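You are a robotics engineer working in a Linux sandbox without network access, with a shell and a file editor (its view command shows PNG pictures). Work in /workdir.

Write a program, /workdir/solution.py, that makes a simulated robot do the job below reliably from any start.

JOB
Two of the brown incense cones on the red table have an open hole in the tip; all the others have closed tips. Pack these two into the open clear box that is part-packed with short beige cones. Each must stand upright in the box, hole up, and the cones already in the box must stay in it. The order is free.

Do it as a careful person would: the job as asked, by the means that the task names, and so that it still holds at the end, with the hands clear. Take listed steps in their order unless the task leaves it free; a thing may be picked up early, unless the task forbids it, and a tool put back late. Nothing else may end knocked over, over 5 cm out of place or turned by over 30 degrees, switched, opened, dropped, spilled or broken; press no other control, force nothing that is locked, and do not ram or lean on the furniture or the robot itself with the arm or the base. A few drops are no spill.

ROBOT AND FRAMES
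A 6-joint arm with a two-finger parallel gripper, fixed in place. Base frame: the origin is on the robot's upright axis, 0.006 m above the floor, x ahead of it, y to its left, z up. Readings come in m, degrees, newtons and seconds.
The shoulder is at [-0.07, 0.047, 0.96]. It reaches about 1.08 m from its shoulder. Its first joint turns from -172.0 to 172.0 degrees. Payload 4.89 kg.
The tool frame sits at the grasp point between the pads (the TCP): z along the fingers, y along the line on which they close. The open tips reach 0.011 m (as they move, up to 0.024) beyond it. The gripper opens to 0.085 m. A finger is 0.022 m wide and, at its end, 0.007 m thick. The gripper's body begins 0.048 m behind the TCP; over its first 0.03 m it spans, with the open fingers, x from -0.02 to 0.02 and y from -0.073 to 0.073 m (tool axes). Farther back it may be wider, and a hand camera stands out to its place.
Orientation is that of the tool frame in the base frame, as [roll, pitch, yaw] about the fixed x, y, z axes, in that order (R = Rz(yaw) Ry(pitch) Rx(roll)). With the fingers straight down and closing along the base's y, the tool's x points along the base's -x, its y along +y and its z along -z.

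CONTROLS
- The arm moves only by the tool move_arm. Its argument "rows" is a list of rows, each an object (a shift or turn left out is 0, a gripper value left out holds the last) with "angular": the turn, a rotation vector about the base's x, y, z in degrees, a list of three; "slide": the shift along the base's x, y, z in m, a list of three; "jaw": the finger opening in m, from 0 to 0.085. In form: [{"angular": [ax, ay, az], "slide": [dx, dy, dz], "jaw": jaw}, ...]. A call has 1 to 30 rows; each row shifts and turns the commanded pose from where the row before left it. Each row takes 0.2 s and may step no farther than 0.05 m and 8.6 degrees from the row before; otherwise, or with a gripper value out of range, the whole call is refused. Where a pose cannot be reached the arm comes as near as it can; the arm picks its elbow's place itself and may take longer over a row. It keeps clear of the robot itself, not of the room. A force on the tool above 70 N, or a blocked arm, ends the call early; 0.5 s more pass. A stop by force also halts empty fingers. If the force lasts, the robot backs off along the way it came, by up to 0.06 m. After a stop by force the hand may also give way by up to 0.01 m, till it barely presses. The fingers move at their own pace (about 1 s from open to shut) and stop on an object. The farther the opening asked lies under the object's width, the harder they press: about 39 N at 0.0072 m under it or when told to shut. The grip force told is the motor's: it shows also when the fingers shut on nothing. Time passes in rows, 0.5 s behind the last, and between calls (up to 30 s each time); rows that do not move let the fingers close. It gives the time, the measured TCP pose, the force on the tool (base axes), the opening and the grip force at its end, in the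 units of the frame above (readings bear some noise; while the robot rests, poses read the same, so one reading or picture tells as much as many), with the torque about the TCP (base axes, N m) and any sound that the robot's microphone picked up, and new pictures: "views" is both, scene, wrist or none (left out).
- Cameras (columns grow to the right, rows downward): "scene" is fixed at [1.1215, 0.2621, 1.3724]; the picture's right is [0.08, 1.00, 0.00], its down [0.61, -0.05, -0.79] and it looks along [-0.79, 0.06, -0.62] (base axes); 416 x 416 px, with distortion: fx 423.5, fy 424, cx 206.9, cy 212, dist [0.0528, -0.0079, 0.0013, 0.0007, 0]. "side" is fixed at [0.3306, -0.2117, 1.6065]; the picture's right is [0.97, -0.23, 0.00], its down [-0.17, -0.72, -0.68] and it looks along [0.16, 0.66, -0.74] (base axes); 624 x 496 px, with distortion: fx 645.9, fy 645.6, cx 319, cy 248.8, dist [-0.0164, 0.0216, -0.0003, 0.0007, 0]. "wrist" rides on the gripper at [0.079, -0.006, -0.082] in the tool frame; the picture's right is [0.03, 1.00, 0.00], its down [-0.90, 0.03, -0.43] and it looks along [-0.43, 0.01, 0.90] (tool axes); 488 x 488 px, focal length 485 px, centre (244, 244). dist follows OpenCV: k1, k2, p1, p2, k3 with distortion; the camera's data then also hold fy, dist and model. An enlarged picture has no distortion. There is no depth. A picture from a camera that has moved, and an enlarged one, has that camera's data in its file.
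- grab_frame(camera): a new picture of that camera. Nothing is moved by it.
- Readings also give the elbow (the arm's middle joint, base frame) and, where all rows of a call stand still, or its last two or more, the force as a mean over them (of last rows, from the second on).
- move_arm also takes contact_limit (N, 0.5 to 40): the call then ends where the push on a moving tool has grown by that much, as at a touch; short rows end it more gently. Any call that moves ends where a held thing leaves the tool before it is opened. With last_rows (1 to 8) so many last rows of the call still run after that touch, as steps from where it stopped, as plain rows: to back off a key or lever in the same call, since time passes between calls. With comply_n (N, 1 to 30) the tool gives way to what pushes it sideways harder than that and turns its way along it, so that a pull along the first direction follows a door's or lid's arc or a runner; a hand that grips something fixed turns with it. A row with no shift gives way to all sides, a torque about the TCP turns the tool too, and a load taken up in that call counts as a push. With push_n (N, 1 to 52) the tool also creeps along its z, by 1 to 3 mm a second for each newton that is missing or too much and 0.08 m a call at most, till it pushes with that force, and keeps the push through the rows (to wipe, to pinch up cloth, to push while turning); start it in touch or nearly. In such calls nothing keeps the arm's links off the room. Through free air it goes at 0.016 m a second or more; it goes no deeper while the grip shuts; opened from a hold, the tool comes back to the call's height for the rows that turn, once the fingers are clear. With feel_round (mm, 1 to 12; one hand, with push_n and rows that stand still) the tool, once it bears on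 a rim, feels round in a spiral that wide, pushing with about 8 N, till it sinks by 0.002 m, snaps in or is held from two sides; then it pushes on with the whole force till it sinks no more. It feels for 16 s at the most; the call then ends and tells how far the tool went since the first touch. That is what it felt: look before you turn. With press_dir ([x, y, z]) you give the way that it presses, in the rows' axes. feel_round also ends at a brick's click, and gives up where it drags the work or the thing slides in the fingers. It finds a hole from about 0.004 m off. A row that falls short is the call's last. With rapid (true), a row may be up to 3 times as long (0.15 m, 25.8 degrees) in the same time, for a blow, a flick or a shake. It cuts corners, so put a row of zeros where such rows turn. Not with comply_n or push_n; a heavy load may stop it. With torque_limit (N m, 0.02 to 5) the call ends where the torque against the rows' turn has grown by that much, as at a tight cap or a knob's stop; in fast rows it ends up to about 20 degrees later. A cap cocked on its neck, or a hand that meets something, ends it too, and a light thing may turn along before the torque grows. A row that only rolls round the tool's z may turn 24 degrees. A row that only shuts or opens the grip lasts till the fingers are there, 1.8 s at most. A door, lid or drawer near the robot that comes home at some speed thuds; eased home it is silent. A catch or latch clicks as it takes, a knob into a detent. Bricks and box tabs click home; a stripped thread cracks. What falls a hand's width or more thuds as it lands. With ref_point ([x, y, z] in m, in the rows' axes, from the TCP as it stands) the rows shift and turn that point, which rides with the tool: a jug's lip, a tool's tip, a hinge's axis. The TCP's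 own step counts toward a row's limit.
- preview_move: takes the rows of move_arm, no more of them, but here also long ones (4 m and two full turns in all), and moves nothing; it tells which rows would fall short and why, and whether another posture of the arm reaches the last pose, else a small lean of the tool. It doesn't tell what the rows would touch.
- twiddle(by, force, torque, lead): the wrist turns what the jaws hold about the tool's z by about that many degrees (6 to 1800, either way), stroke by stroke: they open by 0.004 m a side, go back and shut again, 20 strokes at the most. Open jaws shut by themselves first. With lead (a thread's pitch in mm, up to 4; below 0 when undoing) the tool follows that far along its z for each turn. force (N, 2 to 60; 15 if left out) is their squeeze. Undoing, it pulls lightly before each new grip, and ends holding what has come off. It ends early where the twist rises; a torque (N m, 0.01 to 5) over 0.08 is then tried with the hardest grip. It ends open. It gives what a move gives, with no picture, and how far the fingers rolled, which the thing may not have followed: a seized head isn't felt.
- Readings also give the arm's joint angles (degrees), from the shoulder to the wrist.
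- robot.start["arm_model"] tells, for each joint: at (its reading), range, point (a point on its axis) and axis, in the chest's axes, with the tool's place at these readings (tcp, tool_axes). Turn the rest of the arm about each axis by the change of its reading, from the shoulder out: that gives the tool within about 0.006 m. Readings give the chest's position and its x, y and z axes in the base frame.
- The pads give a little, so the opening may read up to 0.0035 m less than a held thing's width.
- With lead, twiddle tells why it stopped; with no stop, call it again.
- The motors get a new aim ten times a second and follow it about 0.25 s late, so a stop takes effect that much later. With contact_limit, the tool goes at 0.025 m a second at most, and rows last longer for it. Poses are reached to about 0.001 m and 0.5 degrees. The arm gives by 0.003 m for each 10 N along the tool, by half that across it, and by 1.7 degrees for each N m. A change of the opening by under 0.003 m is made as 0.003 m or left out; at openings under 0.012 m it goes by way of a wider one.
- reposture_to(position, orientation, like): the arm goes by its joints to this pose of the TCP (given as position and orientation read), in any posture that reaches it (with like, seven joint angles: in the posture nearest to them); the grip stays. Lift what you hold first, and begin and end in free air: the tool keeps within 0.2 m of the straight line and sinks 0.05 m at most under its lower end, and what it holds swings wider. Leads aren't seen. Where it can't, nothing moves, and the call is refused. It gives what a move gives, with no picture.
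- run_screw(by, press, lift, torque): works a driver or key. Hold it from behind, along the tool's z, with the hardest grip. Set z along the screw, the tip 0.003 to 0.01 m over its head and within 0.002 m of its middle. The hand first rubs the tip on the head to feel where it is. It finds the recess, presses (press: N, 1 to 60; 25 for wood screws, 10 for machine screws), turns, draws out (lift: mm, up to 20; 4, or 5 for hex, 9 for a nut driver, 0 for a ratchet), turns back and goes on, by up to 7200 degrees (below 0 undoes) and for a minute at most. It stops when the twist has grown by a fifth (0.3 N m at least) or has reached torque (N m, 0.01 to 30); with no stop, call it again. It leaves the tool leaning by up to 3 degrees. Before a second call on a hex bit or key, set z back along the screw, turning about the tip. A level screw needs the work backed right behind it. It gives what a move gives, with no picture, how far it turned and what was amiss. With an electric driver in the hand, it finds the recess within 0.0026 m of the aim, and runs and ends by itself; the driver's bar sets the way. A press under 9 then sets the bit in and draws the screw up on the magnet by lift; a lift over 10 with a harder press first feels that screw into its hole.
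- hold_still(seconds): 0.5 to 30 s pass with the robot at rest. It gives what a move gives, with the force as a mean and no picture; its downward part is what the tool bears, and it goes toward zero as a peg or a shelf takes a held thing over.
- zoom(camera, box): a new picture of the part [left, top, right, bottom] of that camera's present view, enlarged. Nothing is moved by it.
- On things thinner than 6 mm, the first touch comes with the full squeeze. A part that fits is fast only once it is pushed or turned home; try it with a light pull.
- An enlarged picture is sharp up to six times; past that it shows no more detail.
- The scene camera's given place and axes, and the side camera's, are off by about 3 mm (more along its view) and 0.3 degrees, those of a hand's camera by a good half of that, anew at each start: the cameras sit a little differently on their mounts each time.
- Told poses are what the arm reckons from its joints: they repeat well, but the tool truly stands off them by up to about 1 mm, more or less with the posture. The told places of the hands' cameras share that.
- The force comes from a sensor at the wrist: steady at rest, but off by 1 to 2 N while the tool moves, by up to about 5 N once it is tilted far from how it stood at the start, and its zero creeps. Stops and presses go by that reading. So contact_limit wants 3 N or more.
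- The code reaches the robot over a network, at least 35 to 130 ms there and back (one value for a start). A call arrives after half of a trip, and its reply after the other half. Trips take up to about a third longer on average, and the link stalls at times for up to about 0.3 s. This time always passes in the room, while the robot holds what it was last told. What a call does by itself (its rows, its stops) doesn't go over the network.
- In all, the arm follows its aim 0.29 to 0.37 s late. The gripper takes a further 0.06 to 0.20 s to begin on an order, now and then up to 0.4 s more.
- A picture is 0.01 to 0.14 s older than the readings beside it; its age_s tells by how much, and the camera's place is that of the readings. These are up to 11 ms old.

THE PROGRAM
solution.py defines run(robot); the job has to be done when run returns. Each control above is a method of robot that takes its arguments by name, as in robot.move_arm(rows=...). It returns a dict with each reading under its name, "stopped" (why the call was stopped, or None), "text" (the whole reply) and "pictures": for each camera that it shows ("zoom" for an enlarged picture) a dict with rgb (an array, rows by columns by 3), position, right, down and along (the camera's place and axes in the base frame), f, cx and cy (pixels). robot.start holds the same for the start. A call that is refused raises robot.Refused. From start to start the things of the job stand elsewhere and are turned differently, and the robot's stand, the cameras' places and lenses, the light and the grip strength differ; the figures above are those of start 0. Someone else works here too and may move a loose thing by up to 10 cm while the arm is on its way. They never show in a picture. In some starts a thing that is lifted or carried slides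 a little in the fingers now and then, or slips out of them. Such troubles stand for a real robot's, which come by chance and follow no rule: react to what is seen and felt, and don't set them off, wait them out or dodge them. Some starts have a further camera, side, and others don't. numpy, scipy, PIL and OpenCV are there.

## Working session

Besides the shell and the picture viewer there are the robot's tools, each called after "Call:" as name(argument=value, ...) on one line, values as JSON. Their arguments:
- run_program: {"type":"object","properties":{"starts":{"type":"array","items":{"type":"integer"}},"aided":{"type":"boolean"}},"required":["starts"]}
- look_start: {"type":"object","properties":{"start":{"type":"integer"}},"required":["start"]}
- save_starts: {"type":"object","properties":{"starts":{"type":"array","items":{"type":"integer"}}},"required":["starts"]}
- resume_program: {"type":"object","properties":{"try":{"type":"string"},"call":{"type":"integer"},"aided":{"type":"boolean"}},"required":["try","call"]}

Start 0 reads:
time: 0.0
position: [0.0852, 0.4665, 0.9809]
orientation: [-179.9, 0.0, -180.0]
ft_force: [0.0, 0.0, 0.0]
ft_torque: [0.0, 0.0, 0.0]
gripper_width: 0.0852
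gripper_force: 0.0
joint angles: [70.2, -1.2, 0.0, 115.6, 114.3, 90.0, 70.2]
elbow: [0.0499, -0.006, 1.3849]
chest position: [0.0, -0.0001, 0.9601]
chest axes: [[1.0, 0.0, 0.0], [0.0, 1.0, 0.0], [0.0, 0.0, 1.0]]
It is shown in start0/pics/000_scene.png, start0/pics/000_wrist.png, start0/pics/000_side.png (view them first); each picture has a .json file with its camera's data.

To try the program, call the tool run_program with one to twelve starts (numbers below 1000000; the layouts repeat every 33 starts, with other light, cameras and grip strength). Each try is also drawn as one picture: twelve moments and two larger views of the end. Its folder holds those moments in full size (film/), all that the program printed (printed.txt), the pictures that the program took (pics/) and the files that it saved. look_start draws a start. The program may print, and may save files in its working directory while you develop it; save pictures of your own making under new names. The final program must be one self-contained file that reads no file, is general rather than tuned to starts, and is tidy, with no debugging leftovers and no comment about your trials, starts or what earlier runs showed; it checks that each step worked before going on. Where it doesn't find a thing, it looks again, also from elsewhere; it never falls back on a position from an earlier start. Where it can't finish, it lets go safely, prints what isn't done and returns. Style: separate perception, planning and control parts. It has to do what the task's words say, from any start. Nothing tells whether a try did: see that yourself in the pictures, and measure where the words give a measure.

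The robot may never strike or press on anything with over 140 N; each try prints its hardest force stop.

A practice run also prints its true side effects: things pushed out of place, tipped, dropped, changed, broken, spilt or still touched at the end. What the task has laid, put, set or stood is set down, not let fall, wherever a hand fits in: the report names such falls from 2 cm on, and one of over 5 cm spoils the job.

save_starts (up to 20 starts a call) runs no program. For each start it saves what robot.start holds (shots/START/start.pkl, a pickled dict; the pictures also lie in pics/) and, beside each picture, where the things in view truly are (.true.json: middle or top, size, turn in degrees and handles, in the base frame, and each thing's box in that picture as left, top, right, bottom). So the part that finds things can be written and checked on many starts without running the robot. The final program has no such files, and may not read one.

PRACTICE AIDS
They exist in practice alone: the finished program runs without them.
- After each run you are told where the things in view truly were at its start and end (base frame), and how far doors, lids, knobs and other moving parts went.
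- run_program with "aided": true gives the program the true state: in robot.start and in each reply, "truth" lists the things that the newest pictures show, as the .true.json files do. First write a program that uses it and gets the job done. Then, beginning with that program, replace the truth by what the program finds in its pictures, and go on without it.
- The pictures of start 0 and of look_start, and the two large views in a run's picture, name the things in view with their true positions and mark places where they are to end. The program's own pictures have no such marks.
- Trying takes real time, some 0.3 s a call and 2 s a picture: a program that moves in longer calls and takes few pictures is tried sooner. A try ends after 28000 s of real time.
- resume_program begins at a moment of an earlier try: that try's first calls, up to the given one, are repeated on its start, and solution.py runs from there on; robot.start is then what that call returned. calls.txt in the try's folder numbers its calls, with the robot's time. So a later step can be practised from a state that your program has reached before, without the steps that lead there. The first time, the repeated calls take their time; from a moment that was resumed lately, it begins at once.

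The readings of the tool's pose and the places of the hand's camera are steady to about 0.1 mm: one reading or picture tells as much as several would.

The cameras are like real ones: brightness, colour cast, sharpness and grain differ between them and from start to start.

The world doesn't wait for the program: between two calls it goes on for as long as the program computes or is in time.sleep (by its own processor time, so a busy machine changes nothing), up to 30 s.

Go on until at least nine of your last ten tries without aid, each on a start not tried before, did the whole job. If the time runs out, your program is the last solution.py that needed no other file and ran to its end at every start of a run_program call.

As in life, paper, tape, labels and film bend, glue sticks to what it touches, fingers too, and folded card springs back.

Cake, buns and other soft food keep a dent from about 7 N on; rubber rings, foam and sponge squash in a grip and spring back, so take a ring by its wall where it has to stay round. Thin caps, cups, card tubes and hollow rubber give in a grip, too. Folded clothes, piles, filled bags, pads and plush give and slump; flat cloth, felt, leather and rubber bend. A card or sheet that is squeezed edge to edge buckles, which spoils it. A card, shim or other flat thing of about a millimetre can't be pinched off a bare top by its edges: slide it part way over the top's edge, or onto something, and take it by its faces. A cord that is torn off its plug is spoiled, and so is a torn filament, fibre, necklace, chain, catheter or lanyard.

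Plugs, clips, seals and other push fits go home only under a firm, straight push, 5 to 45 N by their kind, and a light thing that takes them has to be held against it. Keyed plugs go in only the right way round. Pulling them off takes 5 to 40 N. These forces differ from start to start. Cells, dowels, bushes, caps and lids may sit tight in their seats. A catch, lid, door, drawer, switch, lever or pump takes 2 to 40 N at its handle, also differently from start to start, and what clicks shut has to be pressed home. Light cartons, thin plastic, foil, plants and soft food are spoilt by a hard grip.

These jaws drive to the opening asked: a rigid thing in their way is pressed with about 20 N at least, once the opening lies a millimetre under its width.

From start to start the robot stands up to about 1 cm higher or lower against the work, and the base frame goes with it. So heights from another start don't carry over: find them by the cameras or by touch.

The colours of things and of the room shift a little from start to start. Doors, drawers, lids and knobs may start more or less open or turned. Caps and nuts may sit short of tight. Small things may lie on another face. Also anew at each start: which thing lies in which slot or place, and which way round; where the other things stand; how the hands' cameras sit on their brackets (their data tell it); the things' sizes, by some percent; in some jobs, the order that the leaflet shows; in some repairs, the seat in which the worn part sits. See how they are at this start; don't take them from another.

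```bash
cd /workdir; ls -laR . | head -50; cat start0/pics/*.json; nproc; free -g; python3 -c "import cv2, scipy, numpy; print(cv2.__version__, scipy.__version__, numpy.__version__)"
```

```text
.:
total 16
drwxr-xr-x  4 agent agent 4096 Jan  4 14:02 .
drwxr-xr-x 22 root  root  4096 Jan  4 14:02 ..
drwxr-xr-x  2 agent agent 4096 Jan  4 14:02 pics
drwxr-xr-x  3 agent agent 4096 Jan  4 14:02 start0

./pics:
total 8
drwxr-xr-x 2 agent agent 4096 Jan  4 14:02 .
drwxr-xr-x 4 agent agent 4096 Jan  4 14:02 ..

./start0:
total 12
drwxr-xr-x 3 agent agent 4096 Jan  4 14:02 .
drwxr-xr-x 4 agent agent 4096 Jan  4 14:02 ..
drwxr-xr-x 2 agent agent 4096 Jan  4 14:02 pics

./start0/pics:
total 1156
drwxr-xr-x 2 agent agent   4096 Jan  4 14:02 .
drwxr-xr-x 3 agent agent   4096 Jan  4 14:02 ..
-rw-r--r-- 1 agent agent    275 Jan  1  1970 000_scene.json
-rw-r--r-- 1 agent agent 297109 Jan  1  1970 000_scene.png
-rw-r--r-- 1 agent agent    278 Jan  1  1970 000_side.json
-rw-r--r-- 1 agent agent 522302 Jan  1  1970 000_side.png
-rw-r--r-- 1 agent agent    196 Jan  1  1970 000_wrist.json
-rw-r--r-- 1 agent agent 338062 Jan  1  1970 000_wrist.png
{"position": [1.1215, 0.2621, 1.3724], "right": [0.0807, 0.9967, 0.0], "down": [0.6135, -0.0497, -0.7881], "along": [-0.7855, 0.0636, -0.6155], "f": 423.5, "cx": 206.9, "cy": 212.0, "fy": 424.0, "dist": [0.0528, -0.0079, 0.0013, 0.0007, 0], "model": "radial", "age_s": 0.098}{"position": [0.3306, -0.2117, 1.6065], "right": [0.9721, -0.2347, 0.0], "down": [-0.1728, -0.7158, -0.6766], "along": [0.1588, 0.6577, -0.7363], "f": 645.9, "cx": 319.0, "cy": 248.8, "fy": 645.6, "dist": [-0.0164, 0.0216, -0.0003, 0.0007, 0], "model": "radial", "age_s": 0.082}{"position": [0.0059, 0.4611, 1.0638], "right": [-0.029, 0.9996, -0.0058], "down": [0.9033, 0.0287, 0.428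], "along": [0.428, 0.0072, -0.9038], "f": 484.8, "cx": 244.0, "cy": 244.0, "age_s": 0.102}2
               total        used        free      shared  buff/cache   available
Mem:               3           0           3           0           0           3
Swap:              0           0           0
4.12.0 1.16.1 2.3.5
```

View /workdir/start0/pics/000_scene.png

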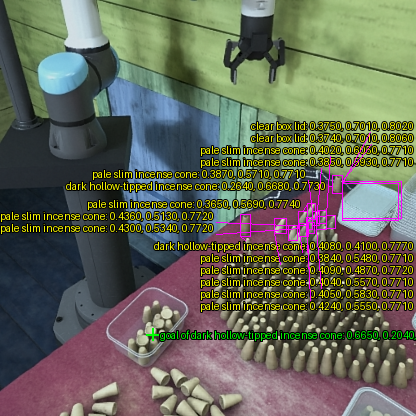

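View /workdir/start0/pics/000_wrist.png

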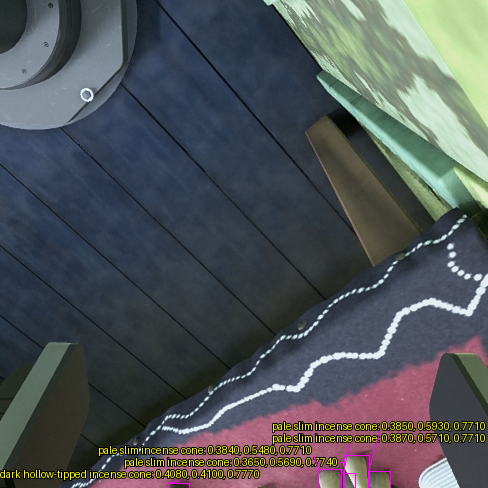

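View /workdir/start0/pics/000_side.png

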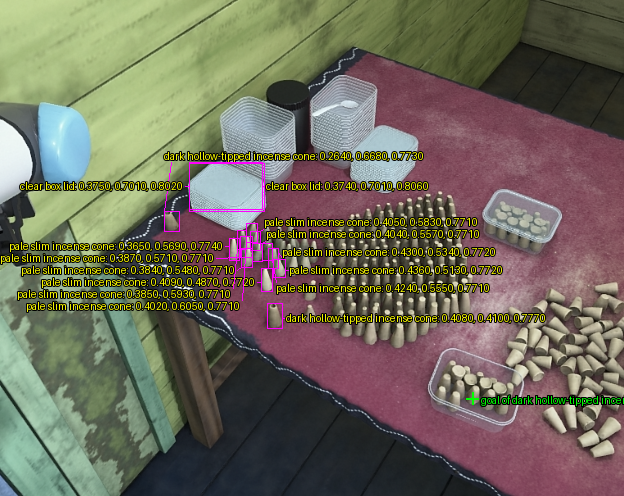

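Call:
save_starts(starts=[0,1,2,3,4,5,6,7,8,9,10,11,12,13,14,15,16,17,18,19])

```text
shots/0: start.pkl, pics/000_scene.true.json, pics/000_wrist.true.json, pics/000_side.true.json
shots/1: start.pkl, pics/000_scene.true.json, pics/000_wrist.true.json, pics/000_side.true.json
shots/2: start.pkl, pics/000_scene.true.json, pics/000_wrist.true.json, pics/000_side.true.json
shots/3: start.pkl, pics/000_scene.true.json, pics/000_wrist.true.json, pics/000_side.true.json
shots/4: start.pkl, pics/000_scene.true.json, pics/000_wrist.true.json, pics/000_side.true.json
shots/5: start.pkl, pics/000_scene.true.json, pics/000_wrist.true.json, pics/000_side.true.json
shots/6: start.pkl, pics/000_scene.true.json, pics/000_wrist.true.json, pics/000_side.true.json
shots/7: start.pkl, pics/000_scene.true.json, pics/000_wrist.true.json, pics/000_side.true.json
shots/8: start.pkl, pics/000_scene.true.json, pics/000_wrist.true.json, pics/000_side.true.json
shots/9: start.pkl, pics/000_scene.true.json, pics/000_wrist.true.json, pics/000_side.true.json
shots/10: start.pkl, pics/000_scene.true.json, pics/000_wrist.true.json, pics/000_side.true.json
shots/11: start.pkl, pics/000_scene.true.json, pics/000_wrist.true.json, pics/000_side.true.json
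shots/12: start.pkl, pics/000_scene.true.json, pics/000_wrist.true.json, pics/000_side.true.json
shots/13: start.pkl, pics/000_scene.true.json, pics/000_wrist.true.json, pics/000_side.true.json
shots/14: start.pkl, pics/000_scene.true.json, pics/000_wrist.true.json, pics/000_side.true.json
shots/15: start.pkl, pics/000_scene.true.json, pics/000_wrist.true.json, pics/000_side.true.json
shots/16: start.pkl, pics/000_scene.true.json, pics/000_wrist.true.json, pics/000_side.true.json
shots/17: start.pkl, pics/000_scene.true.json, pics/000_wrist.true.json, pics/000_side.true.json
shots/18: start.pkl, pics/000_scene.true.json, pics/000_wrist.true.json, pics/000_side.true.json
shots/19: start.pkl, pics/000_scene.true.json, pics/000_wrist.true.json, pics/000_side.true.json
```

```bash
cd /workdir; ls -R shots | head -40; cat shots/0/pics/*side*.true.json
```

```text
shots:
0
1
10
11
12
13
14
15
16
17
18
19
2
3
4
5
6
7
8
9

shots/0:
pics
start.pkl

shots/0/pics:
000_scene.json
000_scene.png
000_scene.true.json
000_side.json
000_side.png
000_side.true.json
000_wrist.json
000_wrist.png
000_wrist.true.json

shots/1:
pics
start.pkl
{"time_s": 0.0, "things": [{"name": "dark hollow-tipped incense cone", "centre": [0.264, 0.668, 0.773], "size": [0.024, 0.024, 0.04], "yaw": 168.0, "tilt": 0, "foot_top_z": [0.753, 0.793], "box": [164, 211, 179, 231]}, {"name": "open box", "top": [0.665, 0.204, 0.755], "size": [0.106, 0.077], "yaw": -38.0}, {"name": "dark hollow-tipped incense cone", "centre": [0.408, 0.41, 0.777], "size": [0.024, 0.024, 0.046], "yaw": 142.0, "tilt": 0, "foot_top_z": [0.754, 0.8], "box": [267, 303, 282, 328]}, {"name": "pale slim incense cone", "centre": [0.365, 0.569, 0.774], "size": [0.02, 0.02, 0.042], "yaw": -47.0, "tilt": 0, "foot_top_z": [0.753, 0.795], "box": [229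, 238, 239, 260]}, {"name": "pale slim incense cone", "centre": [0.384, 0.548, 0.771], "size": [0.021, 0.021, 0.036], "yaw": -47.0, "tilt": 0, "foot_top_z": [0.753, 0.789], "box": [241, 248, 252, 267]}, {"name": "pale slim incense cone", "centre": [0.387, 0.571, 0.771], "size": [0.021, 0.021, 0.036], "yaw": -47.0, "tilt": 0, "foot_top_z": [0.753, 0.789], "box": [240, 236, 252, 257]}, {"name": "pale slim incense cone", "centre": [0.409, 0.487, 0.772], "size": [0.021, 0.021, 0.037], "yaw": -8.0, "tilt": 0, "foot_top_z": [0.753, 0.791], "box": [261, 268, 272, 291]}, {"name": "pale slim incense cone", "centre": [0.385, 0.593, 0.771], "size": [0.021, 0.021, 0.036], "yaw": -47.0, "tilt": 0, "foot_top_z": [0.753, 0.789], "box": [237, 230, 246, 249]}, {"name": "pale slim incense cone", "centre": [0.404, 0.557, 0.771], "size": [0.02, 0.02, 0.036], "yaw": -47.0, "tilt": 0, "foot_top_z": [0.753, 0.789], "box": [252, 243, 262, 261]}, {"name": "pale slim incense cone", "centre": [0.405, 0.583, 0.771], "size": [0.021, 0.021, 0.036], "yaw": -47.0, "tilt": 0, "foot_top_z": [0.753, 0.789], "box": [250, 231, 260, 250]}, {"name": "pale slim incense cone", "centre": [0.402, 0.605, 0.771], "size": [0.021, 0.021, 0.036], "yaw": -47.0, "tilt": 0, "foot_top_z": [0.753, 0.789], "box": [246, 223, 257, 242]}, {"name": "clear box lid", "centre": [0.374, 0.701, 0.806], "size": [0.126, 0.097, 0.004], "yaw": -46.0, "tilt": 0, "foot_top_z": [0.804, 0.808], "box": [189, 162, 262, 209]}, {"name": "pale slim incense cone", "centre": [0.424, 0.555, 0.771], "size": [0.02, 0.02, 0.036], "yaw": -47.0, "tilt": 0, "foot_top_z": [0.753, 0.789], "box": [262, 243, 272, 260]}, {"name": "pale slim incense cone", "centre": [0.43, 0.534, 0.772], "size": [0.02, 0.02, 0.037], "yaw": -47.0, "tilt": 0, "foot_top_z": [0.753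, 0.791], "box": [268, 248, 278, 268]}, {"name": "clear box lid", "centre": [0.375, 0.701, 0.802], "size": [0.126, 0.097, 0.004], "yaw": -46.0, "tilt": 0, "foot_top_z": [0.8, 0.804], "box": [189, 163, 264, 211]}, {"name": "pale slim incense cone", "centre": [0.436, 0.513, 0.772], "size": [0.022, 0.022, 0.037], "yaw": -47.0, "tilt": 0, "foot_top_z": [0.753, 0.791], "box": [273, 259, 285, 277]}]}
```

Call:
save_starts(starts=[20,21,22,23,24,25,26,27,28,29,30,31,32,33,34,35,36,37,38,39])

```text
shots/20: start.pkl, pics/000_scene.true.json, pics/000_wrist.true.json, pics/000_side.true.json
shots/21: start.pkl, pics/000_scene.true.json, pics/000_wrist.true.json, pics/000_side.true.json
shots/22: start.pkl, pics/000_scene.true.json, pics/000_wrist.true.json, pics/000_side.true.json
shots/23: start.pkl, pics/000_scene.true.json, pics/000_wrist.true.json, pics/000_side.true.json
shots/24: start.pkl, pics/000_scene.true.json, pics/000_wrist.true.json, pics/000_side.true.json
shots/25: start.pkl, pics/000_scene.true.json, pics/000_wrist.true.json, pics/000_side.true.json
shots/26: start.pkl, pics/000_scene.true.json, pics/000_wrist.true.json, pics/000_side.true.json
shots/27: start.pkl, pics/000_scene.true.json, pics/000_wrist.true.json, pics/000_side.true.json
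shots/28: start.pkl, pics/000_scene.true.json, pics/000_wrist.true.json, pics/000_side.true.json
shots/29: start.pkl, pics/000_scene.true.json, pics/000_wrist.true.json, pics/000_side.true.json
shots/30: start.pkl, pics/000_scene.true.json, pics/000_wrist.true.json, pics/000_side.true.json
shots/31: start.pkl, pics/000_scene.true.json, pics/000_wrist.true.json, pics/000_side.true.json
shots/32: start.pkl, pics/000_scene.true.json, pics/000_wrist.true.json, pics/000_side.true.json
shots/33: start.pkl, pics/000_scene.true.json, pics/000_wrist.true.json, pics/000_side.true.json
shots/34: start.pkl, pics/000_scene.true.json, pics/000_wrist.true.json, pics/000_side.true.json
shots/35: start.pkl, pics/000_scene.true.json, pics/000_wrist.true.json, pics/000_side.true.json
shots/36: start.pkl, pics/000_scene.true.json, pics/000_wrist.true.json, pics/000_side.true.json
shots/37: start.pkl, pics/000_scene.true.json, pics/000_wrist.true.json, pics/000_side.true.json
shots/38: start.pkl, pics/000_scene.true.json, pics/000_wrist.true.json, pics/000_side.true.json
shots/39: start.pkl, pics/000_scene.true.json, pics/000_wrist.true.json, pics/000_side.true.json
```

```bash
cd /workdir; cat > summ.py <<'E'
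import pickle, json, glob, os
for s in range(40):
    d=pickle.load(open(f'shots/{s}/start.pkl','rb'))
    if s==0:
        for k,v in d.items():
            if k!='pictures': print(k, v)
        for k,v in d['pictures'].items(): print(k,{a:b for a,b in v.items() if a!='rgb'})
    th={}
    for f in glob.glob(f'shots/{s}/pics/*.true.json'):
        for t in json.load(open(f))['things']:
            th[(t['name'],tuple(t.get('centre',t.get('top'))))]=t
    print(s, d['position'], d['orientation'], {k:(v['rgb'].shape[:2],[round(x,2) for x in v['position']]) for k,v in d['pictures'].items() if k!='wrist'})
    for k,t in th.items():
        if 'hollow' in k[0] or 'open box' in k[0]: print('    ',k, t['size'], t['yaw'], t.get('tilt'), t.get('foot_top_z'))
    from collections import Counter
    print('    ',Counter(k[0] for k in th))
E
python3 summ.py
```

```text
stopped None
text time: 0.0
position: [0.0852, 0.4665, 0.9809]
orientation: [-179.9, 0.0, -180.0]
ft_force: [0.0, 0.0, 0.0]
ft_torque: [0.0, 0.0, 0.0]
gripper_width: 0.0852
gripper_force: 0.0
joint angles: [70.2, -1.2, 0.0, 115.6, 114.3, 90.0, 70.2]
elbow: [0.0499, -0.006, 1.3849]
chest position: [0.0, -0.0001, 0.9601]
chest axes: [[1.0, 0.0, 0.0], [0.0, 1.0, 0.0], [0.0, 0.0, 1.0]]
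time 0.0
position [0.0852, 0.4665, 0.9809]
orientation [-179.9, 0.0, -180.0]
ft_force [0.0, 0.0, 0.0]
ft_torque [0.0, 0.0, 0.0]
gripper_width 0.0852
gripper_force 0.0
joint angles [70.2, -1.2, 0.0, 115.6, 114.3, 90.0, 70.2]
elbow [0.0499, -0.006, 1.3849]
chest position [0.0, -0.0001, 0.9601]
chest axes [[1.0, 0.0, 0.0], [0.0, 1.0, 0.0], [0.0, 0.0, 1.0]]
arm_model {'at': [70.24, -1.25, 0.0, 115.62, 114.3, 90.01, 70.21], 'range': [[-170.0, 170.0], [-95.0, 112.0], [0.0, 0.0], [2.0, 164.0], [-66.0, 273.0], [-170.0, 170.0], [-175.0, 175.0]], 'point': [[0.06, 0.0, 0.0], [-0.0699, 0.0467, 0.0], [-0.0699, 0.0467, 0.0], [0.0503, -0.0063, 0.4249], [0.171, 0.3297, 0.2631], [0.0515, 0.3726, 0.2631], [0.0853, 0.4666, 0.163]], 'axis': [[0.0, 0.0, 1.0], [-0.9411, 0.3381, 0.0], [0.0, 0.0, 0.0], [-0.9411, 0.3381, 0.0], [0.9411, -0.3381, 0.0], [-0.3381, -0.9411, 0.0013], [-0.0003, -0.0013, -1.0]], 'slides': [False, False, False, False, False, False, False], 'tcp': [0.0852, 0.4664, 0.0209], 'tool_axes': [[-1.0, -0.0005, 0.0003], [-0.0005, 1.0, -0.0013], [-0.0003, -0.0013, -1.0]]}
scene {'position': array([1.1215, 0.2621, 1.3724]), 'right': array([0.0807, 0.9967, 0.    ]), 'down': array([ 0.6135, -0.0497, -0.7881]), 'along': array([-0.7855,  0.0636, -0.6155]), 'f': 423.5, 'cx': 206.9, 'cy': 212.0, 'fy': 424.0, 'dist': array([ 0.0528, -0.0079,  0.0013,  0.0007,  0.    ]), 'model': 'radial', 'age_s': 0.098}
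wrist {'position': array([0.0059, 0.4611, 1.0638]), 'right': array([-0.029 ,  0.9996, -0.0058]), 'down': array([0.9033, 0.0287, 0.428 ]), 'along': array([ 0.428 ,  0.0072, -0.9038]), 'f': 484.8, 'cx': 244.0, 'cy': 244.0, 'age_s': 0.102}
side {'position': array([ 0.3306, -0.2117,  1.6065]), 'right': array([ 0.9721, -0.2347,  0.    ]), 'down': array([-0.1728, -0.7158, -0.6766]), 'along': array([ 0.1588,  0.6577, -0.7363]), 'f': 645.9, 'cx': 319.0, 'cy': 248.8, 'fy': 645.6, 'dist': array([-0.0164,  0.0216, -0.0003,  0.0007,  0.    ]), 'model': 'radial', 'age_s': 0.082}
0 [0.0852, 0.4665, 0.9809] [-179.9, 0.0, -180.0] {'scene': ((416, 416), [np.float64(1.12), np.float64(0.26), np.float64(1.37)]), 'side': ((496, 624), [np.float64(0.33), np.float64(-0.21), np.float64(1.61)])}
     ('dark hollow-tipped incense cone', (0.264, 0.668, 0.773)) [0.024, 0.024, 0.04] 168.0 0 [0.753, 0.793]
     ('open box', (0.665, 0.204, 0.755)) [0.106, 0.077] -38.0 None None
     ('dark hollow-tipped incense cone', (0.408, 0.41, 0.777)) [0.024, 0.024, 0.046] 142.0 0 [0.754, 0.8]
     Counter({'pale slim incense cone': 11, 'dark hollow-tipped incense cone': 2, 'clear box lid': 2, 'open box': 1})
1 [0.5202, 0.209, 1.0218] [-180.0, 0.0, 180.0] {'scene': ((416, 416), [np.float64(1.18), np.float64(-0.1), np.float64(1.81)]), 'side': ((496, 624), [np.float64(1.03), np.float64(1.13), np.float64(1.81)])}
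     ('dark hollow-tipped incense cone', (0.619, 0.682, 0.782)) [0.024, 0.024, 0.04] 87.0 0 [0.762, 0.802]
     ('open box', (0.656, 0.197, 0.764)) [0.106, 0.077] -40.0 None None
     ('dark hollow-tipped incense cone', (0.268, 0.7, 0.785)) [0.024, 0.024, 0.046] 83.0 0 [0.762, 0.808]
     Counter({'short incense cone': 12, 'dark hollow-tipped incense cone': 2, 'open box': 1, 'part-packed cone box': 1})
2 [0.4363, 0.2907, 1.0266] [180.0, 0.0, 180.0] {'scene': ((416, 416), [np.float64(1.09), np.float64(0.54), np.float64(1.55)]), 'side': ((496, 624), [np.float64(0.94), np.float64(-0.1), np.float64(1.54)])}
     ('dark hollow-tipped incense cone', (0.595, 0.695, 0.78)) [0.024, 0.024, 0.04] 39.0 0 [0.76, 0.8]
     ('open box', (0.67, 0.182, 0.762)) [0.106, 0.077] -51.0 None None
     ('dark hollow-tipped incense cone', (0.377, 0.489, 0.783)) [0.024, 0.024, 0.046] 118.0 0 [0.76, 0.806]
     Counter({'mottled tan incense cone': 13, 'dark hollow-tipped incense cone': 2, 'open box': 1})
3 [0.2632, 0.3564, 1.0587] [-180.0, 0.1, -179.8] {'scene': ((416, 416), [np.float64(0.77), np.float64(0.96), np.float64(1.57)]), 'side': ((496, 624), [np.float64(0.71), np.float64(-0.25), np.float64(1.36)])}
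     ('dark hollow-tipped incense cone', (0.553, 0.729, 0.79)) [0.024, 0.024, 0.04] 105.0 0 [0.77, 0.81]
     ('open box', (0.69, 0.278, 0.772)) [0.106, 0.077] -48.0 None None
     ('dark hollow-tipped incense cone', (0.3, 0.686, 0.793)) [0.024, 0.024, 0.046] 51.0 0 [0.77, 0.816]
     Counter({'pale slim incense cone': 8, 'mottled tan incense cone': 5, 'dark hollow-tipped incense cone': 2, 'open box': 1})
4 [0.4272, 0.3057, 1.0226] [179.9, 0.0, -180.0] {'scene': ((416, 416), [np.float64(0.67), np.float64(0.88), np.float64(1.57)]), 'side': ((496, 624), [np.float64(1.03), np.float64(0.07), np.float64(1.87)])}
     ('dark hollow-tipped incense cone', (0.303, 0.705, 0.781)) [0.024, 0.024, 0.04] -96.0 0 [0.761, 0.801]
     ('open box', (0.663, 0.306, 0.763)) [0.106, 0.077] -47.0 None None
     ('dark hollow-tipped incense cone', (0.441, 0.563, 0.784)) [0.024, 0.024, 0.046] 26.0 0 [0.761, 0.807]
     Counter({'mottled tan incense cone': 8, 'short incense cone': 5, 'dark hollow-tipped incense cone': 2, 'open box': 1})
5 [0.2937, 0.4258, 1.0884] [-180.0, 0.0, -180.0] {'scene': ((416, 416), [np.float64(0.71), np.float64(-0.09), np.float64(1.59)]), 'side': ((496, 624), [np.float64(1.12), np.float64(0.63), np.float64(1.51)])}
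     ('dark hollow-tipped incense cone', (0.547, 0.756, 0.777)) [0.024, 0.024, 0.04] -60.0 0 [0.757, 0.797]
     ('open box', (0.684, 0.277, 0.759)) [0.106, 0.077] -52.0 None None
     ('dark hollow-tipped incense cone', (0.328, 0.552, 0.78)) [0.024, 0.024, 0.046] -37.0 0 [0.757, 0.803]
     Counter({'pale slim incense cone': 8, 'mottled tan incense cone': 5, 'dark hollow-tipped incense cone': 2, 'open box': 1})
6 [0.5505, 0.1065, 1.015] [180.0, 0.1, -180.0] {'scene': ((416, 416), [np.float64(1.03), np.float64(0.86), np.float64(1.38)]), 'side': ((496, 624), [np.float64(0.9), np.float64(-0.16), np.float64(1.43)])}
     ('dark hollow-tipped incense cone', (0.231, 0.543, 0.789)) [0.024, 0.024, 0.04] 170.0 0 [0.769, 0.809]
     ('open box', (0.652, 0.271, 0.771)) [0.106, 0.077] -42.0 None None
     ('dark hollow-tipped incense cone', (0.462, 0.729, 0.792)) [0.024, 0.024, 0.046] 149.0 0 [0.769, 0.815]
     Counter({'short incense cone': 12, 'dark hollow-tipped incense cone': 2, 'open box': 1, 'part-packed cone box': 1})
7 [0.0787, 0.57, 1.0404] [-180.0, 0.0, -180.0] {'scene': ((416, 416), [np.float64(0.92), np.float64(-0.27), np.float64(1.68)]), 'side': ((496, 624), [np.float64(1.24), np.float64(0.99), np.float64(1.68)])}
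     ('dark hollow-tipped incense cone', (0.279, 0.63, 0.77)) [0.024, 0.024, 0.04] 10.0 0 [0.75, 0.79]
     ('open box', (0.635, 0.361, 0.752)) [0.106, 0.077] -43.0 None None
     ('dark hollow-tipped incense cone', (0.476, 0.867, 0.773)) [0.024, 0.024, 0.046] -145.0 0 [0.75, 0.796]
     Counter({'pale slim incense cone': 10, 'clear box lid': 3, 'dark hollow-tipped incense cone': 2, 'open box': 1})
8 [0.5449, 0.0374, 1.063] [-180.0, 0.0, -180.0] {'scene': ((416, 416), [np.float64(0.85), np.float64(0.72), np.float64(1.5)]), 'side': ((496, 624), [np.float64(0.94), np.float64(-0.32), np.float64(1.74)])}
     ('dark hollow-tipped incense cone', (0.341, 0.545, 0.785)) [0.024, 0.024, 0.04] 177.0 0 [0.765, 0.805]
     ('open box', (0.623, 0.234, 0.767)) [0.106, 0.077] -44.0 None None
     ('dark hollow-tipped incense cone', (0.282, 0.649, 0.788)) [0.024, 0.024, 0.046] 7.0 0 [0.765, 0.811]
     Counter({'short incense cone': 12, 'dark hollow-tipped incense cone': 2, 'open box': 1, 'part-packed cone box': 1})
9 [0.3062, 0.3995, 1.0803] [180.0, 0.0, 180.0] {'scene': ((416, 416), [np.float64(1.1), np.float64(0.33), np.float64(1.43)]), 'side': ((496, 624), [np.float64(1.05), np.float64(-0.33), np.float64(1.64)])}
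     ('dark hollow-tipped incense cone', (0.292, 0.595, 0.78)) [0.024, 0.024, 0.04] 93.0 0 [0.76, 0.8]
     ('open box', (0.701, 0.341, 0.762)) [0.106, 0.077] -35.0 None None
     ('dark hollow-tipped incense cone', (0.393, 0.571, 0.783)) [0.024, 0.024, 0.046] 62.0 0 [0.76, 0.806]
     Counter({'mottled tan incense cone': 8, 'pale slim incense cone': 5, 'dark hollow-tipped incense cone': 2, 'open box': 1})
10 [0.5437, 0.136, 0.9956] [-180.0, 0.0, 180.0] {'scene': ((416, 416), [np.float64(1.1), np.float64(0.66), np.float64(1.5)]), 'side': ((496, 624), [np.float64(0.57), np.float64(1.12), np.float64(1.5)])}
     ('dark hollow-tipped incense cone', (0.37, 0.583, 0.782)) [0.024, 0.024, 0.04] -33.0 0 [0.762, 0.802]
     ('open box', (0.644, 0.376, 0.764)) [0.106, 0.077] -50.0 None None
     ('dark hollow-tipped incense cone', (0.455, 0.85, 0.785)) [0.024, 0.024, 0.046] 149.0 0 [0.762, 0.808]
     Counter({'short incense cone': 12, 'dark hollow-tipped incense cone': 2, 'open box': 1, 'part-packed cone box': 1})
11 [0.5575, 0.1769, 1.0106] [180.0, 0.0, -180.0] {'scene': ((416, 416), [np.float64(0.93), np.float64(0.63), np.float64(1.57)]), 'side': ((496, 624), [np.float64(0.02), np.float64(0.47), np.float64(1.57)])}
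     ('dark hollow-tipped incense cone', (0.542, 0.748, 0.776)) [0.024, 0.024, 0.04] 20.0 0 [0.756, 0.796]
     ('open box', (0.63, 0.309, 0.758)) [0.106, 0.077] -54.0 None None
     ('dark hollow-tipped incense cone', (0.428, 0.744, 0.779)) [0.024, 0.024, 0.046] -146.0 0 [0.756, 0.802]
     Counter({'short incense cone': 12, 'dark hollow-tipped incense cone': 2, 'open box': 1, 'part-packed cone box': 1})
12 [0.5793, -0.0613, 1.0621] [-180.0, 0.0, 180.0] {'scene': ((416, 416), [np.float64(1.11), np.float64(0.28), np.float64(1.48)]), 'side': ((496, 624), [np.float64(0.71), np.float64(0.91), np.float64(1.48)])}
     ('dark hollow-tipped incense cone', (0.283, 0.625, 0.785)) [0.024, 0.024, 0.04] -71.0 0 [0.765, 0.805]
     ('open box', (0.665, 0.221, 0.767)) [0.106, 0.077] -35.0 None None
     ('dark hollow-tipped incense cone', (0.425, 0.48, 0.788)) [0.024, 0.024, 0.046] 26.0 0 [0.765, 0.811]
     Counter({'short incense cone': 12, 'dark hollow-tipped incense cone': 2, 'open box': 1, 'part-packed cone box': 1})
13 [0.197, 0.5824, 1.0163] [180.0, 0.0, -179.9] {'scene': ((416, 416), [np.float64(0.89), np.float64(-0.02), np.float64(1.37)]), 'side': ((496, 624), [np.float64(1.01), np.float64(0.69), np.float64(1.52)])}
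     ('dark hollow-tipped incense cone', (0.467, 0.823, 0.773)) [0.024, 0.024, 0.04] -119.0 0 [0.753, 0.793]
     ('open box', (0.637, 0.369, 0.755)) [0.106, 0.077] -53.0 None None
     ('dark hollow-tipped incense cone', (0.254, 0.725, 0.776)) [0.024, 0.024, 0.046] -136.0 0 [0.753, 0.799]
     Counter({'pale slim incense cone': 13, 'dark hollow-tipped incense cone': 2, 'open box': 1})
14 [0.3325, 0.3991, 1.0589] [180.0, 0.0, -180.0] {'scene': ((416, 416), [np.float64(0.89), np.float64(0.85), np.float64(1.5)]), 'side': ((496, 624), [np.float64(0.56), np.float64(-0.21), np.float64(1.39)])}
     ('dark hollow-tipped incense cone', (0.371, 0.614, 0.774)) [0.024, 0.024, 0.04] -88.0 0 [0.754, 0.794]
     ('open box', (0.689, 0.327, 0.756)) [0.106, 0.077] -39.0 None None
     ('dark hollow-tipped incense cone', (0.534, 0.738, 0.777)) [0.024, 0.024, 0.046] 154.0 0 [0.754, 0.8]
     Counter({'mottled tan incense cone': 11, 'dark hollow-tipped incense cone': 2, 'pale slim incense cone': 2, 'open box': 1})
15 [0.5544, 0.0817, 1.0846] [180.0, 0.1, 180.0] {'scene': ((416, 416), [np.float64(0.95), np.float64(0.96), np.float64(1.54)]), 'side': ((496, 624), [np.float64(1.14), np.float64(0.29), np.float64(1.54)])}
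     ('dark hollow-tipped incense cone', (0.591, 0.799, 0.78)) [0.024, 0.024, 0.04] 30.0 0 [0.76, 0.8]
     ('open box', (0.701, 0.325, 0.762)) [0.106, 0.077] -59.0 None None
     ('dark hollow-tipped incense cone', (0.355, 0.696, 0.783)) [0.024, 0.024, 0.046] -26.0 0 [0.76, 0.806]
     Counter({'short incense cone': 12, 'dark hollow-tipped incense cone': 2, 'open box': 1, 'part-packed cone box': 1})
16 [0.2588, 0.3963, 0.9933] [180.0, 0.0, -179.9] {'scene': ((416, 416), [np.float64(0.47), np.float64(-0.33), np.float64(1.36)]), 'side': ((496, 624), [np.float64(1.21), np.float64(0.66), np.float64(1.36)])}
     ('dark hollow-tipped incense cone', (0.63, 0.676, 0.78)) [0.024, 0.024, 0.04] 110.0 0 [0.76, 0.8]
     ('open box', (0.666, 0.22, 0.762)) [0.106, 0.077] -54.0 None None
     ('dark hollow-tipped incense cone', (0.309, 0.628, 0.783)) [0.024, 0.024, 0.046] -177.0 0 [0.76, 0.806]
     Counter({'pale slim incense cone': 8, 'mottled tan incense cone': 5, 'dark hollow-tipped incense cone': 2, 'open box': 1})
17 [0.2075, 0.3837, 1.0433] [179.9, -0.1, 179.9] {'scene': ((416, 416), [np.float64(0.76), np.float64(1.0), np.float64(1.52)]), 'side': ((496, 624), [np.float64(0.97), np.float64(-0.1), np.float64(1.34)])}
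     ('dark hollow-tipped incense cone', (0.284, 0.598, 0.783)) [0.024, 0.024, 0.04] -67.0 0 [0.763, 0.803]
     ('open box', (0.647, 0.324, 0.765)) [0.106, 0.077] -28.0 None None
     ('dark hollow-tipped incense cone', (0.444, 0.806, 0.787)) [0.024, 0.024, 0.046] 8.0 0 [0.764, 0.81]
     Counter({'pale slim incense cone': 7, 'mottled tan incense cone': 6, 'dark hollow-tipped incense cone': 2, 'open box': 1})
18 [0.5355, 0.1659, 1.0396] [180.0, 0.0, 180.0] {'scene': ((416, 416), [np.float64(0.65), np.float64(0.89), np.float64(1.5)]), 'side': ((496, 624), [np.float64(1.04), np.float64(0.55), np.float64(1.88)])}
     ('dark hollow-tipped incense cone', (0.282, 0.522, 0.772)) [0.024, 0.024, 0.04] 48.0 0 [0.752, 0.792]
     ('open box', (0.62, 0.273, 0.754)) [0.106, 0.077] -48.0 None None
     ('dark hollow-tipped incense cone', (0.25, 0.671, 0.775)) [0.024, 0.024, 0.046] -44.0 0 [0.752, 0.798]
     Counter({'short incense cone': 12, 'dark hollow-tipped incense cone': 2, 'open box': 1, 'part-packed cone box': 1})
19 [0.0533, 0.4811, 0.987] [180.0, 0.0, 180.0] {'scene': ((416, 416), [np.float64(1.01), np.float64(0.64), np.float64(1.44)]), 'side': ((496, 624), [np.float64(0.66), np.float64(-0.22), np.float64(1.47)])}
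     ('dark hollow-tipped incense cone', (0.318, 0.579, 0.772)) [0.024, 0.024, 0.04] 11.0 0 [0.752, 0.792]
     ('open box', (0.672, 0.27, 0.754)) [0.106, 0.077] -47.0 None None
     ('dark hollow-tipped incense cone', (0.291, 0.63, 0.775)) [0.024, 0.024, 0.046] -174.0 0 [0.752, 0.798]
     Counter({'pale slim incense cone': 12, 'dark hollow-tipped incense cone': 2, 'open box': 1})
20 [0.3179, 0.4362, 1.0812] [-180.0, 0.1, -180.0] {'scene': ((416, 416), [np.float64(0.9), np.float64(0.18), np.float64(1.52)]), 'side': ((496, 624), [np.float64(0.4), np.float64(-0.35), np.float64(1.33)])}
     ('dark hollow-tipped incense cone', (0.205, 0.578, 0.786)) [0.024, 0.024, 0.04] 140.0 0 [0.766, 0.806]
     ('open box', (0.598, 0.337, 0.768)) [0.106, 0.077] -28.0 None None
     ('dark hollow-tipped incense cone', (0.311, 0.509, 0.789)) [0.024, 0.024, 0.046] 171.0 0 [0.766, 0.812]
     Counter({'mottled tan incense cone': 12, 'dark hollow-tipped incense cone': 2, 'open box': 1, 'pale slim incense cone': 1})
21 [0.3915, 0.1814, 1.0292] [-180.0, 0.0, 180.0] {'scene': ((416, 416), [np.float64(0.69), np.float64(-0.24), np.float64(1.83)]), 'side': ((496, 624), [np.float64(0.7), np.float64(1.0), np.float64(1.57)])}
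     ('dark hollow-tipped incense cone', (0.231, 0.649, 0.777)) [0.024, 0.024, 0.04] -36.0 0 [0.757, 0.797]
     ('open box', (0.642, 0.391, 0.759)) [0.106, 0.077] -39.0 None None
     ('dark hollow-tipped incense cone', (0.444, 0.857, 0.78)) [0.024, 0.024, 0.046] -73.0 0 [0.757, 0.803]
     Counter({'short incense cone': 12, 'dark hollow-tipped incense cone': 2, 'open box': 1, 'part-packed cone box': 1})
22 [0.4028, 0.2902, 1.0321] [-180.0, -0.1, 179.9] {'scene': ((416, 416), [np.float64(0.89), np.float64(0.02), np.float64(1.5)]), 'side': ((496, 624), [np.float64(1.19), np.float64(0.67), np.float64(1.37)])}
     ('dark hollow-tipped incense cone', (0.623, 0.733, 0.772)) [0.024, 0.024, 0.04] 136.0 0 [0.752, 0.792]
     ('open box', (0.674, 0.301, 0.754)) [0.106, 0.077] -61.0 None None
     ('dark hollow-tipped incense cone', (0.356, 0.692, 0.775)) [0.024, 0.024, 0.046] -57.0 0 [0.752, 0.798]
     Counter({'mottled tan incense cone': 10, 'short incense cone': 3, 'dark hollow-tipped incense cone': 2, 'open box': 1})
23 [0.3572, 0.3579, 1.07] [180.0, 0.0, 179.9] {'scene': ((416, 416), [np.float64(0.98), np.float64(0.62), np.float64(1.51)]), 'side': ((496, 624), [np.float64(0.92), np.float64(-0.02), np.float64(1.44)])}
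     ('dark hollow-tipped incense cone', (0.515, 0.703, 0.772)) [0.024, 0.024, 0.04] 30.0 0 [0.752, 0.792]
     ('open box', (0.626, 0.259, 0.754)) [0.106, 0.077] -54.0 None None
     ('dark hollow-tipped incense cone', (0.449, 0.708, 0.775)) [0.024, 0.024, 0.046] -112.0 0 [0.752, 0.798]
     Counter({'mottled tan incense cone': 13, 'dark hollow-tipped incense cone': 2, 'open box': 1})
24 [0.2481, 0.4047, 1.0473] [179.8, -0.1, 179.8] {'scene': ((416, 416), [np.float64(0.66), np.float64(-0.08), np.float64(1.59)]), 'side': ((496, 624), [np.float64(0.87), np.float64(0.84), np.float64(1.46)])}
     ('dark hollow-tipped incense cone', (0.458, 0.496, 0.776)) [0.024, 0.024, 0.04] -44.0 0 [0.756, 0.796]
     ('open box', (0.694, 0.265, 0.758)) [0.106, 0.077] -56.0 None None
     ('dark hollow-tipped incense cone', (0.36, 0.671, 0.779)) [0.024, 0.024, 0.046] -23.0 0 [0.756, 0.802]
     Counter({'pale slim incense cone': 9, 'mottled tan incense cone': 4, 'dark hollow-tipped incense cone': 2, 'open box': 1})
25 [0.1482, 0.4217, 1.0129] [-179.9, 0.0, 180.0] {'scene': ((416, 416), [np.float64(0.82), np.float64(-0.19), np.float64(1.49)]), 'side': ((496, 624), [np.float64(1.12), np.float64(0.7), np.float64(1.56)])}
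     ('dark hollow-tipped incense cone', (0.296, 0.633, 0.77)) [0.024, 0.024, 0.04] -179.0 0 [0.75, 0.79]
     ('open box', (0.714, 0.248, 0.752)) [0.106, 0.077] -31.0 None None
     ('dark hollow-tipped incense cone', (0.638, 0.742, 0.774)) [0.024, 0.024, 0.046] -91.0 0 [0.751, 0.797]
     Counter({'pale slim incense cone': 11, 'dark hollow-tipped incense cone': 2, 'open box': 1})
26 [0.4994, 0.3244, 1.0792] [-180.0, 0.1, -180.0] {'scene': ((416, 416), [np.float64(0.85), np.float64(0.81), np.float64(1.61)]), 'side': ((496, 624), [np.float64(0.78), np.float64(-0.04), np.float64(1.6)])}
     ('dark hollow-tipped incense cone', (0.574, 0.693, 0.786)) [0.024, 0.024, 0.04] 75.0 0 [0.766, 0.806]
     ('open box', (0.656, 0.255, 0.768)) [0.106, 0.077] -56.0 None None
     ('dark hollow-tipped incense cone', (0.563, 0.76, 0.789)) [0.024, 0.024, 0.046] -34.0 0 [0.766, 0.812]
     Counter({'mottled tan incense cone': 13, 'dark hollow-tipped incense cone': 2, 'open box': 1})
27 [0.0725, 0.5915, 1.0554] [180.0, 0.0, 180.0] {'scene': ((416, 416), [np.float64(0.97), np.float64(0.29), np.float64(1.53)]), 'side': ((496, 624), [np.float64(0.78), np.float64(-0.26), np.float64(1.78)])}
     ('dark hollow-tipped incense cone', (0.342, 0.524, 0.777)) [0.024, 0.024, 0.04] 56.0 0 [0.757, 0.797]
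     ('open box', (0.641, 0.33, 0.759)) [0.106, 0.077] -50.0 None None
     ('dark hollow-tipped incense cone', (0.529, 0.744, 0.78)) [0.024, 0.024, 0.046] -101.0 0 [0.757, 0.803]
     Counter({'pale slim incense cone': 8, 'clear box lid': 5, 'dark hollow-tipped incense cone': 2, 'open box': 1})
28 [0.3173, 0.4564, 1.0546] [179.8, -0.1, 180.0] {'scene': ((416, 416), [np.float64(0.82), np.float64(-0.05), np.float64(1.57)]), 'side': ((496, 624), [np.float64(1.11), np.float64(-0.44), np.float64(2.15)])}
     ('dark hollow-tipped incense cone', (0.351, 0.543, 0.77)) [0.024, 0.024, 0.04] -74.0 0 [0.75, 0.79]
     ('open box', (0.659, 0.234, 0.752)) [0.106, 0.077] -63.0 None None
     ('dark hollow-tipped incense cone', (0.505, 0.749, 0.773)) [0.024, 0.024, 0.046] -24.0 0 [0.75, 0.796]
     Counter({'pale slim incense cone': 10, 'mottled tan incense cone': 3, 'dark hollow-tipped incense cone': 2, 'open box': 1})
29 [0.4963, 0.2068, 1.0484] [-180.0, 0.0, 180.0] {'scene': ((416, 416), [np.float64(1.22), np.float64(0.88), np.float64(1.81)]), 'side': ((496, 624), [np.float64(1.16), np.float64(0.31), np.float64(1.46)])}
     ('dark hollow-tipped incense cone', (0.558, 0.82, 0.772)) [0.024, 0.024, 0.04] 20.0 0 [0.752, 0.792]
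     ('open box', (0.696, 0.341, 0.754)) [0.106, 0.077] -37.0 None None
     ('dark hollow-tipped incense cone', (0.324, 0.623, 0.775)) [0.024, 0.024, 0.046] -178.0 0 [0.752, 0.798]
     Counter({'short incense cone': 12, 'dark hollow-tipped incense cone': 2, 'open box': 1, 'part-packed cone box': 1})
30 [0.0624, 0.5706, 1.0504] [-180.0, 0.0, 179.9] {'scene': ((416, 416), [np.float64(1.06), np.float64(0.1), np.float64(1.4)]), 'side': ((496, 624), [np.float64(0.77), np.float64(1.0), np.float64(1.54)])}
     ('dark hollow-tipped incense cone', (0.59, 0.732, 0.785)) [0.024, 0.024, 0.04] 15.0 0 [0.765, 0.805]
     ('open box', (0.652, 0.306, 0.767)) [0.106, 0.077] -43.0 None None
     ('dark hollow-tipped incense cone', (0.322, 0.552, 0.788)) [0.024, 0.024, 0.046] -117.0 0 [0.765, 0.811]
     Counter({'pale slim incense cone': 9, 'clear box lid': 4, 'dark hollow-tipped incense cone': 2, 'open box': 1})
31 [0.5252, 0.1963, 1.0883] [-180.0, 0.1, -179.9] {'scene': ((416, 416), [np.float64(1.36), np.float64(0.68), np.float64(1.76)]), 'side': ((496, 624), [np.float64(1.57), np.float64(-0.13), np.float64(2.04)])}
     ('dark hollow-tipped incense cone', (0.569, 0.744, 0.778)) [0.024, 0.024, 0.04] -90.0 0 [0.758, 0.798]
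     ('open box', (0.662, 0.213, 0.76)) [0.106, 0.077] -53.0 None None
     ('dark hollow-tipped incense cone', (0.306, 0.572, 0.781)) [0.024, 0.024, 0.046] -86.0 0 [0.758, 0.804]
     Counter({'short incense cone': 12, 'dark hollow-tipped incense cone': 2, 'open box': 1, 'part-packed cone box': 1})
32 [0.3854, 0.3536, 1.0207] [180.0, 0.0, 179.9] {'scene': ((416, 416), [np.float64(0.69), np.float64(0.95), np.float64(1.61)]), 'side': ((496, 624), [np.float64(0.66), np.float64(0.02), np.float64(1.61)])}
     ('dark hollow-tipped incense cone', (0.44, 0.847, 0.78)) [0.024, 0.024, 0.04] 130.0 0 [0.76, 0.8]
     ('open box', (0.648, 0.343, 0.762)) [0.106, 0.077] -52.0 None None
     ('dark hollow-tipped incense cone', (0.467, 0.783, 0.783)) [0.024, 0.024, 0.046] -2.0 0 [0.76, 0.806]
     Counter({'mottled tan incense cone': 11, 'dark hollow-tipped incense cone': 2, 'short incense cone': 2, 'open box': 1})
33 [0.3164, 0.3945, 1.0462] [179.9, 0.0, -179.9] {'scene': ((416, 416), [np.float64(0.78), np.float64(0.65), np.float64(1.63)]), 'side': ((496, 624), [np.float64(0.84), np.float64(-0.25), np.float64(1.39)])}
     ('dark hollow-tipped incense cone', (0.264, 0.668, 0.773)) [0.024, 0.024, 0.04] 168.0 0 [0.753, 0.793]
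     ('open box', (0.665, 0.204, 0.755)) [0.106, 0.077] -38.0 None None
     ('dark hollow-tipped incense cone', (0.409, 0.41, 0.777)) [0.024, 0.024, 0.046] 142.0 0 [0.754, 0.8]
     Counter({'pale slim incense cone': 9, 'mottled tan incense cone': 4, 'dark hollow-tipped incense cone': 2, 'open box': 1})
34 [0.3483, 0.3326, 1.006] [180.0, 0.0, 180.0] {'scene': ((416, 416), [np.float64(1.12), np.float64(-0.4), np.float64(1.57)]), 'side': ((496, 624), [np.float64(1.03), np.float64(0.58), np.float64(1.62)])}
     ('dark hollow-tipped incense cone', (0.619, 0.682, 0.782)) [0.024, 0.024, 0.04] 87.0 0 [0.762, 0.802]
     ('open box', (0.656, 0.197, 0.764)) [0.106, 0.077] -40.0 None None
     ('dark hollow-tipped incense cone', (0.268, 0.7, 0.785)) [0.024, 0.024, 0.046] 83.0 0 [0.762, 0.808]
     Counter({'mottled tan incense cone': 11, 'dark hollow-tipped incense cone': 2, 'pale slim incense cone': 2, 'open box': 1})
35 [0.6104, 0.096, 1.06] [180.0, -0.1, 179.9] {'scene': ((416, 416), [np.float64(1.06), np.float64(0.5), np.float64(1.58)]), 'side': ((496, 624), [np.float64(0.9), np.float64(-0.09), np.float64(1.57)])}
     ('dark hollow-tipped incense cone', (0.595, 0.695, 0.78)) [0.024, 0.024, 0.04] 39.0 0 [0.76, 0.8]
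     ('open box', (0.67, 0.182, 0.762)) [0.106, 0.077] -51.0 None None
     ('dark hollow-tipped incense cone', (0.377, 0.489, 0.783)) [0.024, 0.024, 0.046] 118.0 0 [0.76, 0.806]
     Counter({'short incense cone': 12, 'dark hollow-tipped incense cone': 2, 'open box': 1, 'part-packed cone box': 1})
36 [0.1958, 0.5936, 1.0346] [-180.0, 0.0, -180.0] {'scene': ((416, 416), [np.float64(1.2), np.float64(0.27), np.float64(1.39)]), 'side': ((496, 624), [np.float64(0.57), np.float64(-0.07), np.float64(1.61)])}
     ('dark hollow-tipped incense cone', (0.554, 0.728, 0.79)) [0.024, 0.024, 0.04] 105.0 0 [0.77, 0.81]
     ('open box', (0.69, 0.278, 0.772)) [0.106, 0.077] -48.0 None None
     ('dark hollow-tipped incense cone', (0.3, 0.686, 0.793)) [0.024, 0.024, 0.046] 51.0 0 [0.77, 0.816]
     Counter({'clear box lid': 7, 'pale slim incense cone': 6, 'dark hollow-tipped incense cone': 2, 'open box': 1})
37 [0.1839, 0.4966, 1.0031] [-180.0, 0.0, 180.0] {'scene': ((416, 416), [np.float64(1.09), np.float64(0.32), np.float64(1.4)]), 'side': ((496, 624), [np.float64(0.59), np.float64(-0.25), np.float64(1.4)])}
     ('dark hollow-tipped incense cone', (0.303, 0.705, 0.781)) [0.024, 0.024, 0.04] -96.0 0 [0.761, 0.801]
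     ('open box', (0.663, 0.306, 0.763)) [0.106, 0.077] -47.0 None None
     ('dark hollow-tipped incense cone', (0.441, 0.563, 0.784)) [0.024, 0.024, 0.046] 26.0 0 [0.761, 0.807]
     Counter({'pale slim incense cone': 11, 'dark hollow-tipped incense cone': 2, 'mottled tan incense cone': 2, 'open box': 1})
38 [0.3733, 0.4171, 1.0425] [180.0, 0.0, -180.0] {'scene': ((416, 416), [np.float64(1.1), np.float64(0.61), np.float64(1.53)]), 'side': ((496, 624), [np.float64(0.93), np.float64(-0.04), np.float64(1.53)])}
     ('dark hollow-tipped incense cone', (0.547, 0.756, 0.777)) [0.024, 0.024, 0.04] -60.0 0 [0.757, 0.797]
     ('open box', (0.684, 0.277, 0.759)) [0.106, 0.077] -52.0 None None
     ('dark hollow-tipped incense cone', (0.328, 0.552, 0.78)) [0.024, 0.024, 0.046] -37.0 0 [0.757, 0.803]
     Counter({'mottled tan incense cone': 11, 'dark hollow-tipped incense cone': 2, 'pale slim incense cone': 2, 'open box': 1})
39 [0.4386, 0.3468, 1.0846] [180.0, 0.0, 180.0] {'scene': ((416, 416), [np.float64(0.96), np.float64(0.66), np.float64(1.59)]), 'side': ((496, 624), [np.float64(0.75), np.float64(-0.16), np.float64(1.54)])}
     ('dark hollow-tipped incense cone', (0.231, 0.543, 0.789)) [0.024, 0.024, 0.04] 170.0 0 [0.769, 0.809]
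     ('open box', (0.652, 0.27, 0.771)) [0.106, 0.077] -42.0 None None
     ('dark hollow-tipped incense cone', (0.462, 0.729, 0.792)) [0.024, 0.024, 0.046] 149.0 0 [0.769, 0.815]
     Counter({'mottled tan incense cone': 13, 'dark hollow-tipped incense cone': 2, 'open box': 1})
```

View /workdir/shots/0/pics/000_side.png

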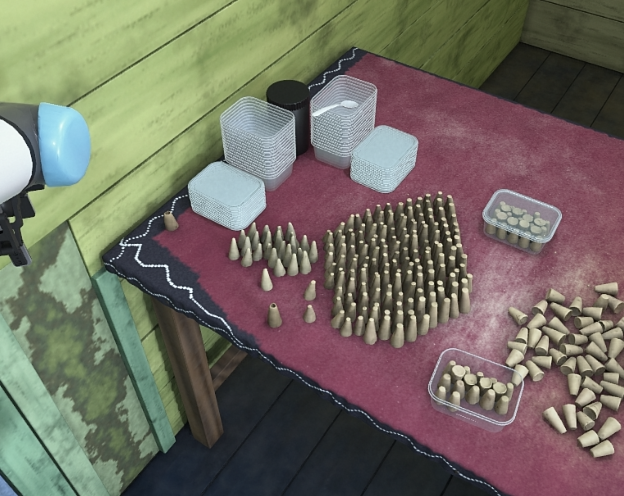

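```bash
cd /workdir; mkdir -p my; cat > mont.py <<'E'
import sys, json, cv2, numpy as np
def mk(ss,out):
    ims=[]
    for s in ss:
        im=cv2.imread(f'shots/{s}/pics/000_side.png')
        for t in json.load(open(f'shots/{s}/pics/000_side.true.json'))['things']:
            if 'hollow' in t['name']:
                b=t['box']; cv2.rectangle(im,(b[0]-3,b[1]-3),(b[2]+3,b[3]+3),(0,255,0),1)
        cv2.putText(im,str(s),(5,20),0,0.7,(0,255,255),2)
        ims.append(im)
    cv2.imwrite(out,np.vstack([np.hstack(ims[i:i+3]) for i in range(0,len(ims),3)]))
mk([1,2,3,4,5,6],'my/m1.png'); mk([8,9,14,20,23,26],'my/m2.png')
E
python3 mont.py
```

```text
(no output)
```

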